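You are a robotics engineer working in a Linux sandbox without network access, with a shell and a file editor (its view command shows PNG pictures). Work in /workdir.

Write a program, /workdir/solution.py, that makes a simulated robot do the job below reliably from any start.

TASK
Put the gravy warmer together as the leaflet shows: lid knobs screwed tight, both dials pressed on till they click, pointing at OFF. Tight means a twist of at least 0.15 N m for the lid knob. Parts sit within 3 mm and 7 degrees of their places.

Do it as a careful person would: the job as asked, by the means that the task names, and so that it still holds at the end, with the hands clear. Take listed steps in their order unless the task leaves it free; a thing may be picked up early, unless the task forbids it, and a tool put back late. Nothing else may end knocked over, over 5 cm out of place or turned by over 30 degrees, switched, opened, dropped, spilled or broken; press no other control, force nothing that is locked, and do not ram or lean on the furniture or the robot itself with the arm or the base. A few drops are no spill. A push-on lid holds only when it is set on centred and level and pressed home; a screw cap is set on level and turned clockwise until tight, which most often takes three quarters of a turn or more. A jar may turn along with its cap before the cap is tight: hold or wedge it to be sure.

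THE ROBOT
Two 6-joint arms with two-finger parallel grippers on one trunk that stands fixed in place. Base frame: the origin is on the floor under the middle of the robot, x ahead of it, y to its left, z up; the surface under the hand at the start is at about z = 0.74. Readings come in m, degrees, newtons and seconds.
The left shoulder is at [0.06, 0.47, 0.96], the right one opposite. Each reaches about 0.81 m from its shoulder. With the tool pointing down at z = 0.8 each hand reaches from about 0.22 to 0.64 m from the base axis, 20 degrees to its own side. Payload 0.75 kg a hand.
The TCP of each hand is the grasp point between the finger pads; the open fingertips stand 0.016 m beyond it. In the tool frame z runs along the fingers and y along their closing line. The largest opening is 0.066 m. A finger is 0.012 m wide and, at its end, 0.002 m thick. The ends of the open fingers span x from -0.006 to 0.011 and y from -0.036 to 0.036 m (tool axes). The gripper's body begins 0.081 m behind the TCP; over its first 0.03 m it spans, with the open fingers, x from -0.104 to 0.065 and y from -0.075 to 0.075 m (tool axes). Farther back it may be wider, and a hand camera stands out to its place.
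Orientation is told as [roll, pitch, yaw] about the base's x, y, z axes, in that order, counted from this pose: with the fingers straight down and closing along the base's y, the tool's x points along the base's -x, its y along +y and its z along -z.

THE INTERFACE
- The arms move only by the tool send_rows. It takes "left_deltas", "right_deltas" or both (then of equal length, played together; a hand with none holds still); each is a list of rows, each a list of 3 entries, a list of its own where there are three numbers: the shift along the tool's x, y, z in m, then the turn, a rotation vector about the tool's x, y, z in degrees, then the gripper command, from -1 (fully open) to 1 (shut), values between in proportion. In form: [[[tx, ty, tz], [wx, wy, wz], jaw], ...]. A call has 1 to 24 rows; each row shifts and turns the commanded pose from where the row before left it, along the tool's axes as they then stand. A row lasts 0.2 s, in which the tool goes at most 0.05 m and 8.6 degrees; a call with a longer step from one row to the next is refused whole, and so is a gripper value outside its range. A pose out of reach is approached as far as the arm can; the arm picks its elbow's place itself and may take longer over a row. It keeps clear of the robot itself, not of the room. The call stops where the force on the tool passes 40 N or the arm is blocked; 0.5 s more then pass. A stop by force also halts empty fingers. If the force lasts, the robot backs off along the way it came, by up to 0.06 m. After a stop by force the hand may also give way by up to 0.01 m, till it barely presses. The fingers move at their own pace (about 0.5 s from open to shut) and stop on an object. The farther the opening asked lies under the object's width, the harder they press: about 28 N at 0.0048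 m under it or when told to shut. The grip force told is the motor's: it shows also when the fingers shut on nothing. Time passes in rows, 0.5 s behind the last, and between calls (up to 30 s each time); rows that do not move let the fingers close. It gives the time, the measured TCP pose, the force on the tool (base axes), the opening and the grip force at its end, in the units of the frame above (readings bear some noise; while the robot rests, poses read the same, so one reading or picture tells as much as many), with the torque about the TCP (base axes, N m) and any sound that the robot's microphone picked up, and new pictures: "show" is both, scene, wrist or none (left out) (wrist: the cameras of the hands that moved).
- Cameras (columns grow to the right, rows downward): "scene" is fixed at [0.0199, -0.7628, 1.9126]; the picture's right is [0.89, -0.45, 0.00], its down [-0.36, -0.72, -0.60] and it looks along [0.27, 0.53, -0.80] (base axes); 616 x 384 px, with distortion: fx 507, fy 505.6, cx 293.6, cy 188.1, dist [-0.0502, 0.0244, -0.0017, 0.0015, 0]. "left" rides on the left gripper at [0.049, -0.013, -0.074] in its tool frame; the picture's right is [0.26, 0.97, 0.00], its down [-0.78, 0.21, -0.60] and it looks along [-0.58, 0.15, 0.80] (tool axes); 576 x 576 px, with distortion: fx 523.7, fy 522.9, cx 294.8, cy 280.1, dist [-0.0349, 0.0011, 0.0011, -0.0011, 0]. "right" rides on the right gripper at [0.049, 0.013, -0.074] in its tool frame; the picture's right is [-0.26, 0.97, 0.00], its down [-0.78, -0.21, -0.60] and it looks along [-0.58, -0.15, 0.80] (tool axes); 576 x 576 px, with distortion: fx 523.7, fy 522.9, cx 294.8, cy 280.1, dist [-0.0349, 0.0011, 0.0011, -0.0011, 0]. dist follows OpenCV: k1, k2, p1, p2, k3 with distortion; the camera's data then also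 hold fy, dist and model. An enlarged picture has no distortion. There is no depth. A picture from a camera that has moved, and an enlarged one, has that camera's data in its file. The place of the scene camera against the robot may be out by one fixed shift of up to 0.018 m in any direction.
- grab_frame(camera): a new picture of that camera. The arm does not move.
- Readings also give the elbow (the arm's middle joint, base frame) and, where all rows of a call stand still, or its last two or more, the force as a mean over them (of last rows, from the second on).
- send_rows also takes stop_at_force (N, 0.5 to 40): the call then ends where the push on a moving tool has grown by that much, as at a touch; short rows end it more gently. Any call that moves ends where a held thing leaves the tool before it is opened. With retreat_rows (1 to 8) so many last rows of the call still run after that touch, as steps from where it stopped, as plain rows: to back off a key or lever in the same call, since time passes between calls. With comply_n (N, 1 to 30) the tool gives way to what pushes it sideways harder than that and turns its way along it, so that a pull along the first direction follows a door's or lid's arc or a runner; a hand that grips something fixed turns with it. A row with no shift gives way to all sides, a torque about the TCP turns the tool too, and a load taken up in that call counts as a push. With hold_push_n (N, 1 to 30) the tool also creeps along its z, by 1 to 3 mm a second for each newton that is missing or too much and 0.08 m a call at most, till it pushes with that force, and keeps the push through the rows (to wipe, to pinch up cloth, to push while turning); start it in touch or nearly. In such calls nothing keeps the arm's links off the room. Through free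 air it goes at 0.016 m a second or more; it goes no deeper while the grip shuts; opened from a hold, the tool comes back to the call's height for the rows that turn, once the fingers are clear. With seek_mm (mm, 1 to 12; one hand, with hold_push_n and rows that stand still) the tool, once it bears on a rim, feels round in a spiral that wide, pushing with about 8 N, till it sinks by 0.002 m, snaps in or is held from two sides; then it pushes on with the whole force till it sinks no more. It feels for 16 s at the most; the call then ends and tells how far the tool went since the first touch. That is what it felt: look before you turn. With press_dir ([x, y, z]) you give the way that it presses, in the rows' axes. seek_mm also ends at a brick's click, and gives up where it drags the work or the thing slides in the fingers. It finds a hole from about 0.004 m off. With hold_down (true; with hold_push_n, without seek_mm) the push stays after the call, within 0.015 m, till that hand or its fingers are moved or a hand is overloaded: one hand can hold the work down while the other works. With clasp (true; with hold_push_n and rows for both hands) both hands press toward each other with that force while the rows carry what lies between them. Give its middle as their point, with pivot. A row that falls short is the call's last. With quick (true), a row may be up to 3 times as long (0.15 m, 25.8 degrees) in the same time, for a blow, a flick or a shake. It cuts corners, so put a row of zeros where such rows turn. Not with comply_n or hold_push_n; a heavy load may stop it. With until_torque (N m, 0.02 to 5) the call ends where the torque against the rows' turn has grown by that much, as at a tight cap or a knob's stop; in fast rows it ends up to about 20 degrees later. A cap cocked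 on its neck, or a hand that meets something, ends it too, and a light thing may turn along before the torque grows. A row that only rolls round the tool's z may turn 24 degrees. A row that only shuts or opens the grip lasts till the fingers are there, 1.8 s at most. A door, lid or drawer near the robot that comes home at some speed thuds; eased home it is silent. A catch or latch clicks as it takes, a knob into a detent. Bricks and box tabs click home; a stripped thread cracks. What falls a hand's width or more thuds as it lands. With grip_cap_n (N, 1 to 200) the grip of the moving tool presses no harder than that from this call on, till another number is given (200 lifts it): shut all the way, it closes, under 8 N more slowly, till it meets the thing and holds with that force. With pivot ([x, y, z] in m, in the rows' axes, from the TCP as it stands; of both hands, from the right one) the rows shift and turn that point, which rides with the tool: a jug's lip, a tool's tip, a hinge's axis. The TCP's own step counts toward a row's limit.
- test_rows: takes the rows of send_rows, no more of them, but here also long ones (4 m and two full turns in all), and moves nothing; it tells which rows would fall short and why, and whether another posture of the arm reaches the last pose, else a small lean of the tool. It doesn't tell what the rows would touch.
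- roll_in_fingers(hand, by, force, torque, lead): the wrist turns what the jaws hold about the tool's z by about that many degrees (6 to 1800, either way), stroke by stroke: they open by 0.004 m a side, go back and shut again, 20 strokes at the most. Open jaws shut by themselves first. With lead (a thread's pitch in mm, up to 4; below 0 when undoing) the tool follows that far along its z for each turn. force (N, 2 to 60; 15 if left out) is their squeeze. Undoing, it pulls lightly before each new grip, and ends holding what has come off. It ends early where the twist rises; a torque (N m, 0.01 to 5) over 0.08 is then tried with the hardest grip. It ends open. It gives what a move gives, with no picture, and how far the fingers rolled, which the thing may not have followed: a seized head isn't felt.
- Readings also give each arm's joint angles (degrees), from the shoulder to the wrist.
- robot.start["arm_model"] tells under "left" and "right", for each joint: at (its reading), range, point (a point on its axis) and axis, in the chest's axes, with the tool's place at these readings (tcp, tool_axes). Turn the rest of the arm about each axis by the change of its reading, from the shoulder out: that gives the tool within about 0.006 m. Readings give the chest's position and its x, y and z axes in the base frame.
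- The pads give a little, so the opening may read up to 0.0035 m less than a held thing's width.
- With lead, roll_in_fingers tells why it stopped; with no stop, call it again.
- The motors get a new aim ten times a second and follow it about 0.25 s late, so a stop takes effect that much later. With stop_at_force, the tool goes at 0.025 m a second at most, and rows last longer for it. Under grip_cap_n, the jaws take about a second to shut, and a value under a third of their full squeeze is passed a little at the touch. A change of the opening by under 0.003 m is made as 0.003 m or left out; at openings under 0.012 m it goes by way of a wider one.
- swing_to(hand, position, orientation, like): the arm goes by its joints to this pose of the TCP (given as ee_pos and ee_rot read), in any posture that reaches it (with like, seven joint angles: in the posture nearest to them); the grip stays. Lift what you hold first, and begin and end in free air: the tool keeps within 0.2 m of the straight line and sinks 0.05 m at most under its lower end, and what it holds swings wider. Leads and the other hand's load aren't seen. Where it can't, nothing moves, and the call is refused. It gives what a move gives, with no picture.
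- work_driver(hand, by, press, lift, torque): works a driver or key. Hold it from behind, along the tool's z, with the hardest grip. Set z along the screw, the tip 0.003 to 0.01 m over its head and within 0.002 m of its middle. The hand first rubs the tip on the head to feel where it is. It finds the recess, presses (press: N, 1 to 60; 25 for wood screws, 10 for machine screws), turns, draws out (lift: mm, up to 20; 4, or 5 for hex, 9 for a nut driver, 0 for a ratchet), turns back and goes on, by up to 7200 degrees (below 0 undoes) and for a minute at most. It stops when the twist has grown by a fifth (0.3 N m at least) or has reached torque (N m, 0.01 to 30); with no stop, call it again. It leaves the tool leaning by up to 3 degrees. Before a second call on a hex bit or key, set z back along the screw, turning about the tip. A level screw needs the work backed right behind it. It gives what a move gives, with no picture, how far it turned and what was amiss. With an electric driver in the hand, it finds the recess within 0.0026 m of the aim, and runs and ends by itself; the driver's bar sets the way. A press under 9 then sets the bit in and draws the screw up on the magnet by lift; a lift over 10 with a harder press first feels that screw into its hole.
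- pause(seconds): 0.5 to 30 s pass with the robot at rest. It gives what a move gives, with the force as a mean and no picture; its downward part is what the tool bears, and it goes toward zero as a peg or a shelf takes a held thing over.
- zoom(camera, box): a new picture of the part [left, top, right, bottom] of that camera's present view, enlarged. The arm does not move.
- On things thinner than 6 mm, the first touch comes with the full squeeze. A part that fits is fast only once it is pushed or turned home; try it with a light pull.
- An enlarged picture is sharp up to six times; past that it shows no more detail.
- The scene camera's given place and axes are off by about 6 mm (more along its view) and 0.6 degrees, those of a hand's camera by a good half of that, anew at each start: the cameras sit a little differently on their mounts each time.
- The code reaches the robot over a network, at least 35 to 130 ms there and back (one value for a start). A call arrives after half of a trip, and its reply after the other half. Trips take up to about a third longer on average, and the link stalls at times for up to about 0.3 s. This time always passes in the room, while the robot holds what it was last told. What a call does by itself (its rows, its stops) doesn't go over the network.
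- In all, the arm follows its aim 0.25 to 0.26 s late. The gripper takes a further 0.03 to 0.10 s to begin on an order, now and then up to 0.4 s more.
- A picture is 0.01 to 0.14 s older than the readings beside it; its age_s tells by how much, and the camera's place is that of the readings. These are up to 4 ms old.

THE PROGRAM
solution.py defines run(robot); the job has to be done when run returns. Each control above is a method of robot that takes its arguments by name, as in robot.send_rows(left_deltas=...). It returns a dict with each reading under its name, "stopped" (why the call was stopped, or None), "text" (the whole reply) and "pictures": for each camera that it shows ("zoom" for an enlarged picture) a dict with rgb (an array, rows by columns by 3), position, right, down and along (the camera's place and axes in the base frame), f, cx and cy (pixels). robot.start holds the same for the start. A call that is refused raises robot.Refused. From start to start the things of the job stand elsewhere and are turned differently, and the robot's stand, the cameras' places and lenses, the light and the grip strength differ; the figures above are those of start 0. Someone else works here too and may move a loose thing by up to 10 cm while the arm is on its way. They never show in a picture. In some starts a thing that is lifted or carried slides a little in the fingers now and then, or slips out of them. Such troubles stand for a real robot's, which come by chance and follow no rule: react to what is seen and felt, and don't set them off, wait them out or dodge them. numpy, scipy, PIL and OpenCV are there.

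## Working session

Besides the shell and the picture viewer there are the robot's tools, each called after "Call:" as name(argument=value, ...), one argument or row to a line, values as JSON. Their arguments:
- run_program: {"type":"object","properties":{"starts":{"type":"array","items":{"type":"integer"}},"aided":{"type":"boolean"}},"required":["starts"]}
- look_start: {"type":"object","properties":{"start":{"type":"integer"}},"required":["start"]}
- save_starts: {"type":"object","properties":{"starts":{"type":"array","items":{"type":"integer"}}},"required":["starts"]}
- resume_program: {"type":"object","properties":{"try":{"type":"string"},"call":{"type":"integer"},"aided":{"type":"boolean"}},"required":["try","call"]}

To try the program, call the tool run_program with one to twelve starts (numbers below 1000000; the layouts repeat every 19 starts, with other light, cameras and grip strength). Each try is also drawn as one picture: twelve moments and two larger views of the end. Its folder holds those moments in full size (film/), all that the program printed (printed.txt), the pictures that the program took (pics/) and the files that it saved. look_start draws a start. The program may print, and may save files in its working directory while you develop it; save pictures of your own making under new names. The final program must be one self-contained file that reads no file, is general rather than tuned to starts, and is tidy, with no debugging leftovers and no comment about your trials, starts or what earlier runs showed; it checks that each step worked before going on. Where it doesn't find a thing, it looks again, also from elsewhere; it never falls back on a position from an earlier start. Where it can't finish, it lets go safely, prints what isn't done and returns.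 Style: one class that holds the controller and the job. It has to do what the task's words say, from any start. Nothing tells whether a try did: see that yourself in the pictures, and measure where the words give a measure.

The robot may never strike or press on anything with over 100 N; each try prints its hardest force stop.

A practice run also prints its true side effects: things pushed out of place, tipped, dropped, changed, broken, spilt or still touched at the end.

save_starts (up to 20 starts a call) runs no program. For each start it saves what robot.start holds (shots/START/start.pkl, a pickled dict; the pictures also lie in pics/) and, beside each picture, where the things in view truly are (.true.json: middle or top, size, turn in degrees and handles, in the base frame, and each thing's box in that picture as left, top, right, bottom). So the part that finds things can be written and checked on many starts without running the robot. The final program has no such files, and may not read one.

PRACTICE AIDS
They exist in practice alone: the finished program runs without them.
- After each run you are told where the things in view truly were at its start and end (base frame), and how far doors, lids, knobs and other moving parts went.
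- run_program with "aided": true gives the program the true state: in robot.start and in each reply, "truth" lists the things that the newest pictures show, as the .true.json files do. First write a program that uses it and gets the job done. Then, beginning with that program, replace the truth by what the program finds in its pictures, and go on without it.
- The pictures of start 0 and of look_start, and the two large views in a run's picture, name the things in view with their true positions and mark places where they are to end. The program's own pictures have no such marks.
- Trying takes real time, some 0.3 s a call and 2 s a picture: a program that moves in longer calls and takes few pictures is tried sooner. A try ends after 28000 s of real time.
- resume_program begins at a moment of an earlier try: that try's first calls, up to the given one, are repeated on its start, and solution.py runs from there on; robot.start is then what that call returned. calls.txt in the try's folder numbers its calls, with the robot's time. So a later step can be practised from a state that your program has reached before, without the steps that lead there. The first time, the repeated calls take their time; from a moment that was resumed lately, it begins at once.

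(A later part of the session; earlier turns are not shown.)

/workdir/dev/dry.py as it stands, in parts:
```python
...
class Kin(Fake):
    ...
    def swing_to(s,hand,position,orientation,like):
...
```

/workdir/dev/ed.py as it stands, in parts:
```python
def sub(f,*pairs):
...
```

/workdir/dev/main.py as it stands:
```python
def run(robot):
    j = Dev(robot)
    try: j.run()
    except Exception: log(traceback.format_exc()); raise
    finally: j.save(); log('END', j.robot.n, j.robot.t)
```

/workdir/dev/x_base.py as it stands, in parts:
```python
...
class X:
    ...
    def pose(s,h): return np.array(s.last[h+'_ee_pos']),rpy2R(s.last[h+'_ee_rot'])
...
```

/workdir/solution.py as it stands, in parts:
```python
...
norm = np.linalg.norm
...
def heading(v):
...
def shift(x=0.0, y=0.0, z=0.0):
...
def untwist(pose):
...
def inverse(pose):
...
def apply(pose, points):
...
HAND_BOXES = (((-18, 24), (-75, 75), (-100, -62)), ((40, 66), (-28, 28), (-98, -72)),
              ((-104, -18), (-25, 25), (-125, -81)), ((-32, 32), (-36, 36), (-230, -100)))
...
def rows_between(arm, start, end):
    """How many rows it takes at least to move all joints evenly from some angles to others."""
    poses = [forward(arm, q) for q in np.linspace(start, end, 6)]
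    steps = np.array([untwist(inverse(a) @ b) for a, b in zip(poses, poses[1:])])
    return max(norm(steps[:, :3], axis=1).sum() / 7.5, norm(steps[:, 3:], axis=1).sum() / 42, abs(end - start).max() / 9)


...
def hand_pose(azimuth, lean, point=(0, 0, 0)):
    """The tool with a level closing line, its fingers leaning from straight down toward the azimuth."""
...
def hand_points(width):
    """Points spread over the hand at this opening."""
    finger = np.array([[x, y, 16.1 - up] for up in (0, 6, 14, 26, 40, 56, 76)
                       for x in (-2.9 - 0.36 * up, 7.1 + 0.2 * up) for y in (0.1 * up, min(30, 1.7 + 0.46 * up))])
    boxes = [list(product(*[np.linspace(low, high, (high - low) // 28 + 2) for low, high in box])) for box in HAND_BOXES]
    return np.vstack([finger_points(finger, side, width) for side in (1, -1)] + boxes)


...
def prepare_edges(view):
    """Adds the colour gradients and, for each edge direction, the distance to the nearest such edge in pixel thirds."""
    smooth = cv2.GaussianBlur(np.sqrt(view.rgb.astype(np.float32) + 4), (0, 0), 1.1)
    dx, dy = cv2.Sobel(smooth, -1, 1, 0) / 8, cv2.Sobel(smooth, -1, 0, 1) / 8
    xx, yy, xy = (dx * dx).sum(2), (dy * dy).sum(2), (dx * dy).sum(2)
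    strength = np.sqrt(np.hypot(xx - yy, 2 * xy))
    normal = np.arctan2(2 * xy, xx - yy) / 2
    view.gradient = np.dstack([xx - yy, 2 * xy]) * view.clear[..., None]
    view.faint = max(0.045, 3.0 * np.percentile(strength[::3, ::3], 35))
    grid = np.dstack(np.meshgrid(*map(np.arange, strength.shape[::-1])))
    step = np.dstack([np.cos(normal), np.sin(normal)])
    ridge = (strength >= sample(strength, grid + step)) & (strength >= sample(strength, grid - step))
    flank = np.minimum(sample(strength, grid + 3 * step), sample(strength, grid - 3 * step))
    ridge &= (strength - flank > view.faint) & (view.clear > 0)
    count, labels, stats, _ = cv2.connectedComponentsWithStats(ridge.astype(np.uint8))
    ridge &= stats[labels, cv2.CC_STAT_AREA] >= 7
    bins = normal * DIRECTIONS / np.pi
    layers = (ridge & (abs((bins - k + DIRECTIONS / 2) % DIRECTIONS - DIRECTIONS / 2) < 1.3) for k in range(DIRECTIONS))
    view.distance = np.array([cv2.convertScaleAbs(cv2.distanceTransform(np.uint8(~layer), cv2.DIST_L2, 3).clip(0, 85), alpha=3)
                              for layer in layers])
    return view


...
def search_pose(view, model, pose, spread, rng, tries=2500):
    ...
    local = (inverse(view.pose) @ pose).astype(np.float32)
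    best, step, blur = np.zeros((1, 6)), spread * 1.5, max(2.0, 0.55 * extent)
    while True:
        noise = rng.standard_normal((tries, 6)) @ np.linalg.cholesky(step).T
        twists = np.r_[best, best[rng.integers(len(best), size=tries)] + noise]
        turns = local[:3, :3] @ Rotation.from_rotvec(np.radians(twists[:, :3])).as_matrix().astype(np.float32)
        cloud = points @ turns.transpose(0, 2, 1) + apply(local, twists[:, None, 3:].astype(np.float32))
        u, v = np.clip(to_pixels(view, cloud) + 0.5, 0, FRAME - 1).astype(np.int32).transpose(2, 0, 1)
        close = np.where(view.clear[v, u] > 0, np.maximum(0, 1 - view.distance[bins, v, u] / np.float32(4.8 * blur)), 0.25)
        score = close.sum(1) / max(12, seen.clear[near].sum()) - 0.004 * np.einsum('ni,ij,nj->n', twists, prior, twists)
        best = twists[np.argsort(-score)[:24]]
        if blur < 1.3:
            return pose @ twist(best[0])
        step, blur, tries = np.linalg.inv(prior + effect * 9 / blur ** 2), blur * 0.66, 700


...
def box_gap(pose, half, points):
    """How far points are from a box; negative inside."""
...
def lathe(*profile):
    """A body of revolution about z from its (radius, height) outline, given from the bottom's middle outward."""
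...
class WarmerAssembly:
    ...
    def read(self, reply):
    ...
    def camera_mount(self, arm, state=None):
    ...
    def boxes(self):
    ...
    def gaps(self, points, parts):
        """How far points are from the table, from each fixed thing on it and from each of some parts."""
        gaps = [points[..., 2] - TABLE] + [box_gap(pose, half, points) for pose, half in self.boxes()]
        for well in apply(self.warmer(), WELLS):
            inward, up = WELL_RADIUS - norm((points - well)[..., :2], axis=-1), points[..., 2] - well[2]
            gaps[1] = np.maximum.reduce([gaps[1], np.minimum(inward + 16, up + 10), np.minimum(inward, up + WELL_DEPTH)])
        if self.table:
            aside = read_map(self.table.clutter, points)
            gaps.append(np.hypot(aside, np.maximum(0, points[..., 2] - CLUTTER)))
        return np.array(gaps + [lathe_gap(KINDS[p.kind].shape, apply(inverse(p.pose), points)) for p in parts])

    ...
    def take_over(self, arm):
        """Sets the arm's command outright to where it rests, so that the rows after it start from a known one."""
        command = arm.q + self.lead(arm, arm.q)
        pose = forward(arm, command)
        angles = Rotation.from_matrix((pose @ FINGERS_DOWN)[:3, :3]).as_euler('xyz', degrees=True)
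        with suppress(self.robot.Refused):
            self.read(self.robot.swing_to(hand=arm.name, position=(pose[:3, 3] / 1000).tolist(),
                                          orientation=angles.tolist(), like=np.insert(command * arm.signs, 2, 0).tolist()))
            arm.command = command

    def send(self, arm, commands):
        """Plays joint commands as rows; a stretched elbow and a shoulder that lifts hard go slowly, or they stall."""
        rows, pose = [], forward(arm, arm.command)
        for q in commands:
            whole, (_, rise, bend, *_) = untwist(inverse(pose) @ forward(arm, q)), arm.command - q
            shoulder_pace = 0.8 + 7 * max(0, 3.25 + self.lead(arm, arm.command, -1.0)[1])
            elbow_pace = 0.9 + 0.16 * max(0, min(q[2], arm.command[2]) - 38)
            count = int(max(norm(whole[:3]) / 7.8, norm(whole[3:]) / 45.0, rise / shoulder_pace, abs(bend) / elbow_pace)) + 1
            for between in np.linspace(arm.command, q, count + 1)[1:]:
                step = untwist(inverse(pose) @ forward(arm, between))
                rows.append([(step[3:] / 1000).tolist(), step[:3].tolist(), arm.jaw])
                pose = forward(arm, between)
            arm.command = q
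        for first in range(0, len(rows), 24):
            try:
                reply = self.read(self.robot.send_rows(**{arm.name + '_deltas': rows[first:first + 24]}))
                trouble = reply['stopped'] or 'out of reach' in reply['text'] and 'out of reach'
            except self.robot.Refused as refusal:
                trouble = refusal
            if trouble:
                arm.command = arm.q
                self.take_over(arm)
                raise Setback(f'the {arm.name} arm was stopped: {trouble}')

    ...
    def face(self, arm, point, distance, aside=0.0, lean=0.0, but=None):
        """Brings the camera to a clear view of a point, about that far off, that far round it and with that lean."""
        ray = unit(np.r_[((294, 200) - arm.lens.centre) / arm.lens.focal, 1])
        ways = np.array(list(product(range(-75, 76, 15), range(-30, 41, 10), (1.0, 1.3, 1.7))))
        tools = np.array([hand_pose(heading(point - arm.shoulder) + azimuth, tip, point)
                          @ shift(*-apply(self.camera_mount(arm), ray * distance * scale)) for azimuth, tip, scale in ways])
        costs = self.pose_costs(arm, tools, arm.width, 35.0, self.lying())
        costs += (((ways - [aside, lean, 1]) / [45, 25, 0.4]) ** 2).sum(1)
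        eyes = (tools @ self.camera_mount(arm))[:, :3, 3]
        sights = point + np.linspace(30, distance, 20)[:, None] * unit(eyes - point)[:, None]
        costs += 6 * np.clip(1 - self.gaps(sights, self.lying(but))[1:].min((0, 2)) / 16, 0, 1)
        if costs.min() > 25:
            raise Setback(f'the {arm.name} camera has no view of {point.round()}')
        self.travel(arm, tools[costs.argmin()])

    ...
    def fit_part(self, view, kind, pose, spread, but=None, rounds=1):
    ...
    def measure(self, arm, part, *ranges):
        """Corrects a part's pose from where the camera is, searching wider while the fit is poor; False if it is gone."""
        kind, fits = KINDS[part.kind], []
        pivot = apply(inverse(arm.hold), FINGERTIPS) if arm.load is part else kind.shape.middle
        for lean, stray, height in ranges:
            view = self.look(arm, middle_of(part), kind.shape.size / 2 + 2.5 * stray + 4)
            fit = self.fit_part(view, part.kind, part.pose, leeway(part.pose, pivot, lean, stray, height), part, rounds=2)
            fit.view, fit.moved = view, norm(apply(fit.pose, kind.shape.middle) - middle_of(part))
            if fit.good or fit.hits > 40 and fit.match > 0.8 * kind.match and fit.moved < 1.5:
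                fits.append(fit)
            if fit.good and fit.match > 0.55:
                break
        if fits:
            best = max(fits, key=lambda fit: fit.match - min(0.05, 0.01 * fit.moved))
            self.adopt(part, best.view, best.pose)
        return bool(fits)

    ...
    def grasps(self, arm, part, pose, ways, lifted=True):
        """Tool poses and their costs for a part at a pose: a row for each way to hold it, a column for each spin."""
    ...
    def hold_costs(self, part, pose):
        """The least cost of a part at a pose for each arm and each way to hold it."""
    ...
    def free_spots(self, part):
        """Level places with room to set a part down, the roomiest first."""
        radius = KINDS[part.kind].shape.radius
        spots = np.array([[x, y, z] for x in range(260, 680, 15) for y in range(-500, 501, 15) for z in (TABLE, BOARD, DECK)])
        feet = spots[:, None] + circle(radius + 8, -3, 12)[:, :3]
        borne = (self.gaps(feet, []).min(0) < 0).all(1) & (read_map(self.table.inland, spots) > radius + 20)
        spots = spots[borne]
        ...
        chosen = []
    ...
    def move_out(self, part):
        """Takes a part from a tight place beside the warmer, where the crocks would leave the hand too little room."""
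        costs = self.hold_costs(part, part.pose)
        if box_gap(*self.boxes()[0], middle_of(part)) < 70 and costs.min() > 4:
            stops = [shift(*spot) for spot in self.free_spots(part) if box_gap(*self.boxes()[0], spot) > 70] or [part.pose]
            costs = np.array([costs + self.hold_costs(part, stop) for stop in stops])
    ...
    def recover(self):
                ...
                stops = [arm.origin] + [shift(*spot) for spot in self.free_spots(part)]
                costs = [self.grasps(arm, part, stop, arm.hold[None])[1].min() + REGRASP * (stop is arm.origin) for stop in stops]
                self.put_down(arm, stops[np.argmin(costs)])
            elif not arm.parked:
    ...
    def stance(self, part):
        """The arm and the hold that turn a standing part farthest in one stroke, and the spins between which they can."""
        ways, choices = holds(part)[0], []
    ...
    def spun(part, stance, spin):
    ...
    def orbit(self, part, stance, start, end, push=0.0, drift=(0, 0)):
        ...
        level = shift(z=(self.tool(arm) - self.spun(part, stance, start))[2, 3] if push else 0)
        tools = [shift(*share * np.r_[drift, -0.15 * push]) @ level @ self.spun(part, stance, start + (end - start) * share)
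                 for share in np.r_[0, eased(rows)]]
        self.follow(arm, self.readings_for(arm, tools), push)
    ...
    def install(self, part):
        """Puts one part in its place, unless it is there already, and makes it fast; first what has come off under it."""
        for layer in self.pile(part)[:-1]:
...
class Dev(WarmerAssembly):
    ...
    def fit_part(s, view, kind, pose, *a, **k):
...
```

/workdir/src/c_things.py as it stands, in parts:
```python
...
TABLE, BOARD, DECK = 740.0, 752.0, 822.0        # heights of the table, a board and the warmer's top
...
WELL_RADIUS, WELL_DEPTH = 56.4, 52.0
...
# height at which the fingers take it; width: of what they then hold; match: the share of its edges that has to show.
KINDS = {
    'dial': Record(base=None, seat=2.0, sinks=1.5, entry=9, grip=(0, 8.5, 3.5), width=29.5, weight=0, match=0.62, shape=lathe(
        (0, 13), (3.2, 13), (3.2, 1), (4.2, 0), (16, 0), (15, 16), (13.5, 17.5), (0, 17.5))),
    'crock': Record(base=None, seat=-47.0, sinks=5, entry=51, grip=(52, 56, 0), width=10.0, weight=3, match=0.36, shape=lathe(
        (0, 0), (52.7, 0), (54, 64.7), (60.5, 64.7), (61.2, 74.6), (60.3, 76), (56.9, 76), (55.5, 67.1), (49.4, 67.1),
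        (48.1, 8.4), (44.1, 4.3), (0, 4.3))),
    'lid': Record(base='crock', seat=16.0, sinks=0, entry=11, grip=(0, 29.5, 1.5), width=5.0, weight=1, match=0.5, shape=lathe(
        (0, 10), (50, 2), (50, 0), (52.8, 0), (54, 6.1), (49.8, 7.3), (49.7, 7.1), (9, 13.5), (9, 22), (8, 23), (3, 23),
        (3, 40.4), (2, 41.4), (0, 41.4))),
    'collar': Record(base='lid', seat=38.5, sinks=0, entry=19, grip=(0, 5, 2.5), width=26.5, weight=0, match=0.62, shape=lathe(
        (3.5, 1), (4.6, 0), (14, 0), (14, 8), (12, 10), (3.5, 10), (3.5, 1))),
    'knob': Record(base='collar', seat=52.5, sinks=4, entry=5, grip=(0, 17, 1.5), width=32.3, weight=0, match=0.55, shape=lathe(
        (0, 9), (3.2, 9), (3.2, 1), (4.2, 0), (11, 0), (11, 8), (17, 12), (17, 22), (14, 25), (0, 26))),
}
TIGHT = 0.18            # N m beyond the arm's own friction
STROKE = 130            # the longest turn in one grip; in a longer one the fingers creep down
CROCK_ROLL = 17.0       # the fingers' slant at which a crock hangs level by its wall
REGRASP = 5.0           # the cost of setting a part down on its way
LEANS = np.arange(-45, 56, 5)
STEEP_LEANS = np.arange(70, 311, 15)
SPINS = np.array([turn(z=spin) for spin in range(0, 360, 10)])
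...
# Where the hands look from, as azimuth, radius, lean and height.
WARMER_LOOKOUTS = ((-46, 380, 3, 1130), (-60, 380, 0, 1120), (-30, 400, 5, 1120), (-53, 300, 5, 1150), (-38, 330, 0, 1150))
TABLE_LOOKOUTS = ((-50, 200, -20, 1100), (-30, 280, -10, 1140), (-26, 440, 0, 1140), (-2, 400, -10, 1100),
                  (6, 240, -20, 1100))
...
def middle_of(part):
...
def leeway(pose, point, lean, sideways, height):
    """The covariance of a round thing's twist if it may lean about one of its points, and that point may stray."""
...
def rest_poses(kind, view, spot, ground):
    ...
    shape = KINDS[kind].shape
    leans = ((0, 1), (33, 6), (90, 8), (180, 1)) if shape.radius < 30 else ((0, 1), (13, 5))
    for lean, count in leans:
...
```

```bash
cd /workdir && rm -rf src_029 && cp -r src src_029 && python3 - <<'E'
import sys; sys.path.insert(0,'dev')
from ed import *
sub('a',
"""    steps = np.array([untwist(inverse(a) @ b) for a, b in zip(poses, poses[1:])])
    return max(norm(steps[:, :3], axis=1).sum() / 7.5, norm(steps[:, 3:], axis=1).sum() / 42, abs(end - start).max() / 9)""",
"""    steps = np.array([untwist(inverse(a) @ b) for a, b in zip(poses, poses[1:])])
    turned, shifted = norm(steps[:, :3], axis=1).sum(), norm(steps[:, 3:], axis=1).sum()
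    return max(turned / 7.5, shifted / 42, abs(end - start).max() / 9)""",
"""    boxes = [list(product(*[np.linspace(low, high, (high - low) // 28 + 2) for low, high in box])) for box in HAND_BOXES]""",
"""    boxes = [list(product(*[np.linspace(a, b, (b - a) // 28 + 2) for a, b in box])) for box in HAND_BOXES]""")
sub('b',
"""    view.distance = np.array([cv2.convertScaleAbs(cv2.distanceTransform(np.uint8(~layer), cv2.DIST_L2, 3).clip(0, 85), alpha=3)
                              for layer in layers])""",
"""    distances = (cv2.distanceTransform(np.uint8(~layer), cv2.DIST_L2, 3) for layer in layers)
    view.distance = np.array([cv2.convertScaleAbs(distance.clip(0, 85), alpha=3) for distance in distances])""",
"""        close = np.where(view.clear[v, u] > 0, np.maximum(0, 1 - view.distance[bins, v, u] / np.float32(4.8 * blur)), 0.25)
""",
"""        close = np.maximum(0, 1 - view.distance[bins, v, u] / np.float32(4.8 * blur))
        close = np.where(view.clear[v, u] > 0, close, 0.25)
""")
s=open('src/c_things.py').read()
a=s.index("KINDS = {"); b=s.index("TIGHT =")
s=s[:a]+'''KINDS = {
    'dial': Record(
        base=None, seat=2.0, sinks=1.5, entry=9, grip=(0, 8.5, 3.5), width=29.5, weight=0, match=0.62,
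        shape=lathe((0, 13), (3.2, 13), (3.2, 1), (4.2, 0), (16, 0), (15, 16), (13.5, 17.5), (0, 17.5))),
    'crock': Record(
        base=None, seat=-47.0, sinks=5, entry=51, grip=(52, 56, 0), width=10.0, weight=3, match=0.36,
        shape=lathe((0, 0), (52.7, 0), (54, 64.7), (60.5, 64.7), (61.2, 74.6), (60.3, 76), (56.9, 76), (55.5, 67.1),
                    (49.4, 67.1), (48.1, 8.4), (44.1, 4.3), (0, 4.3))),
    'lid': Record(
        base='crock', seat=16.0, sinks=0, entry=11, grip=(0, 29.5, 1.5), width=5.0, weight=1, match=0.5,
        shape=lathe((0, 10), (50, 2), (50, 0), (52.8, 0), (54, 6.1), (49.8, 7.3), (49.7, 7.1), (9, 13.5), (9, 22),
                    (8, 23), (3, 23), (3, 40.4), (2, 41.4), (0, 41.4))),
    'collar': Record(
        base='lid', seat=38.5, sinks=0, entry=19, grip=(0, 5, 2.5), width=26.5, weight=0, match=0.62,
        shape=lathe((3.5, 1), (4.6, 0), (14, 0), (14, 8), (12, 10), (3.5, 10), (3.5, 1))),
    'knob': Record(
        base='collar', seat=52.5, sinks=4, entry=5, grip=(0, 17, 1.5), width=32.3, weight=0, match=0.55,
        shape=lathe((0, 9), (3.2, 9), (3.2, 1), (4.2, 0), (11, 0), (11, 8), (17, 12), (17, 22), (14, 25), (0, 26))),
}
'''+s[b:]
open('src/c_things.py','w').write(s)
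sub('c',
"WARMER_LOOKOUTS = ((-46, 380, 3, 1130), (-60, 380, 0, 1120), (-30, 400, 5, 1120), (-53, 300, 5, 1150), (-38, 330, 0, 1150))",
"WARMER_LOOKOUTS = ((-46, 380, 3, 1130), (-60, 380, 0, 1120), (-30, 400, 5, 1120), (-53, 300, 5, 1150),\n                   (-38, 330, 0, 1150))",
"((0, 1), (33, 6), (90, 8), (180, 1)) if","((0, 1), (180, 1), (33, 6), (147, 6), (90, 8)) if",
)
sub('d',
"""            gaps[1] = np.maximum.reduce([gaps[1], np.minimum(inward + 16, up + 10), np.minimum(inward, up + WELL_DEPTH)])""",
"""            mouth, bore = np.minimum(inward + 16, up + 10), np.minimum(inward, up + WELL_DEPTH)
            gaps[1] = np.maximum.reduce([gaps[1], mouth, bore])""",
"""        with suppress(self.robot.Refused):
            self.read(self.robot.swing_to(hand=arm.name, position=(pose[:3, 3] / 1000).tolist(),
                                          orientation=angles.tolist(), like=np.insert(command * arm.signs, 2, 0).tolist()))""",
"""        posture = np.insert(command * arm.signs, 2, 0)
        with suppress(self.robot.Refused):
            self.read(self.robot.swing_to(hand=arm.name, position=(pose[:3, 3] / 1000).tolist(),
                                          orientation=angles.tolist(), like=posture.tolist()))""",
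"""            count = int(max(norm(whole[:3]) / 7.8, norm(whole[3:]) / 45.0, rise / shoulder_pace, abs(bend) / elbow_pace)) + 1
            for between in np.linspace(arm.command, q, count + 1)[1:]:""",
"""            length = max(norm(whole[:3]) / 7.8, norm(whole[3:]) / 45.0, rise / shoulder_pace, abs(bend) / elbow_pace)
            for between in np.linspace(arm.command, q, int(length) + 2)[1:]:""")
sub('e',
"""        tools = np.array([hand_pose(heading(point - arm.shoulder) + azimuth, tip, point)
                          @ shift(*-apply(self.camera_mount(arm), ray * distance * scale)) for azimuth, tip, scale in ways])""",
"""        ahead, mount = heading(point - arm.shoulder), self.camera_mount(arm)
        tools = np.array([hand_pose(ahead + azimuth, tip, point) @ shift(*-apply(mount, ray * distance * scale))
                          for azimuth, tip, scale in ways])""",
"eyes = (tools @ self.camera_mount(arm))[:, :3, 3]","eyes = (tools @ mount)[:, :3, 3]",
'''"""Corrects a part's pose from where the camera is, searching wider while the fit is poor; False if it is gone."""''',
'''"""Corrects a part's pose by sight, searching wider while the fit is poor; False if it is gone."""''',
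"""            fit = self.fit_part(view, part.kind, part.pose, leeway(part.pose, pivot, lean, stray, height), part, rounds=2)""",
"""            spread = leeway(part.pose, pivot, lean, stray, height)
            fit = self.fit_part(view, part.kind, part.pose, spread, part, rounds=2)""")
sub('f',
"""        spots = np.array([[x, y, z] for x in range(260, 680, 15) for y in range(-500, 501, 15) for z in (TABLE, BOARD, DECK)])""",
"""        spots = np.array(list(product(range(260, 680, 15), range(-500, 501, 15), (TABLE, BOARD, DECK))))""",
"""        costs = self.hold_costs(part, part.pose)
        if box_gap(*self.boxes()[0], middle_of(part)) < 70 and costs.min() > 4:
            stops = [shift(*spot) for spot in self.free_spots(part) if box_gap(*self.boxes()[0], spot) > 70] or [part.pose]""",
"""        costs, warmer = self.hold_costs(part, part.pose), self.boxes()[0]
        if box_gap(*warmer, middle_of(part)) < 70 and costs.min() > 4:
            stops = [shift(*spot) for spot in self.free_spots(part) if box_gap(*warmer, spot) > 70] or [part.pose]""",
"""                costs = [self.grasps(arm, part, stop, arm.hold[None])[1].min() + REGRASP * (stop is arm.origin) for stop in stops]
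""",
"""                costs = [self.grasps(arm, part, stop, arm.hold[None])[1].min() for stop in stops]
                costs[0] += REGRASP
""")
sub('g',
'''"""The arm and the hold that turn a standing part farthest in one stroke, and the spins between which they can."""''',
'''"""The arm and the hold that turn a standing part farthest in one stroke, and the spins at its two ends."""''',
"""        tools = [shift(*share * np.r_[drift, -0.15 * push]) @ level @ self.spun(part, stance, start + (end - start) * share)
""",
"""        creep = np.r_[drift, -0.15 * push]
        tools = [shift(*share * creep) @ level @ self.spun(part, stance, start + (end - start) * share)
""",
'''"""Puts one part in its place, unless it is there already, and makes it fast; first what has come off under it."""''',
'''"""Puts a part in its place, unless it is there already, and makes it fast; first what belongs under it."""''')
E
awk 'length>120 {print FILENAME":"FNR": "length": "$0}' src/*.py; dev/build.sh dev/main.py; python3 -m pyflakes solution.py 2>&1 | head; cat dev/dry.sh; cat dev/last.py; cat dev/near.py
```

```text
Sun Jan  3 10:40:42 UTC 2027
python3.13: No module named pyflakes
#!/bin/bash
export OMP_NUM_THREADS=1 OPENBLAS_NUM_THREADS=1
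cd /workdir/dev; echo "$@" | tr ' ' '\n' | xargs -P2 -n1 timeout 500 python3 dry.py
from off import *
ims=[]
for s in sys.argv[1:]:
    L=load(sorted(glob.glob('/workdir/runs/*_start'+s))[-1].split('/')[-1]); V=L['views']
    W=shift(*L['state'][24:27])@turn(z=L['state'][27])
    pick={}
    for i,d in enumerate(V[:-1]):
        if d['tag'].endswith('inspect') and not d['fits'] and V[i+1]['fits']:
            f=V[i+1]['fits'][0]; pick[f[0],(inverse(W)@f[1])[0,3]>0]=d
    ims+=[label(cv2.imread(d['file'])[::-1,::-1].copy(),'%s #%d'%(s,d['n']),30,1.1) for k,d in sorted(pick.items(),key=lambda x:x[0])]
    print(s,' '.join('%s%s%s'%(p.kind[:2],(inverse(W)@p.pose)[:3,3]-(SHAFTS if p.kind=='dial' else WELLS)[p.station]-UP*(KINDS[p.kind].seat-KINDS[p.kind].sinks),'%.0f'%wrap(L['state'][27]-heading(p.pose[:3,0])) if p.kind=='dial' else '') for p in L['parts']))
sheet(ims,4,330)
from off import *
import re
for r in sorted(glob.glob('/workdir/runs/'+sys.argv[1]+'_*')):
    L=pickle.load(open(r+'/log.pkl','rb')); T=open(r+'/log.txt').read().split('\n')
    def tag(n):
        t=[l for l in T if re.match(r'\d+ +>',l) and int(l.split()[0])<n]; return t[-1].split()[2] if t else ''
    F=sorted(((max(norm(e[a+'_wrist_force']) for a in('left','right')),e['n']) for e in L['log'] if 'left_wrist_force' in e),reverse=True)
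    f={}
    for v,n in F[:30]: f.setdefault(tag(n),'%d#%d'%(v,n))
    S=[(int(m[2]),int(m[1])) for l in T for m in [re.match(r'(\d+) +settle (\d+)',l)] if m]
    M=[(m[2],float(m[3]),int(m[1])) for l in T for m in [re.match(r'(\d+) +m (\w+) ([\d.]+)/\d+  d',l)] if m]
    weak=['%s%.2f#%d'%(k[:2],v,n) for k,v,n in M if v<KINDS[k].match*1.03]
    places=''.join(re.sub(r'.*(> place|base|second_sight|put_down).*',lambda m:{'> place':' P','base':'.','second_sight':':','put_down':' D'}[m[1]],l) for l in T if re.search('> place| base |second_sight|put_down',l))
    pushes=[T[i+1].split()[2] for i,l in enumerate(T) if 'HEARD snap' in l]
    print(r[-3:],list(f.items())[:3],'settle',sorted(S)[-2:],'weak',weak[:5],places,pushes,'learnF',sum('learn False' in l for l in T))
```

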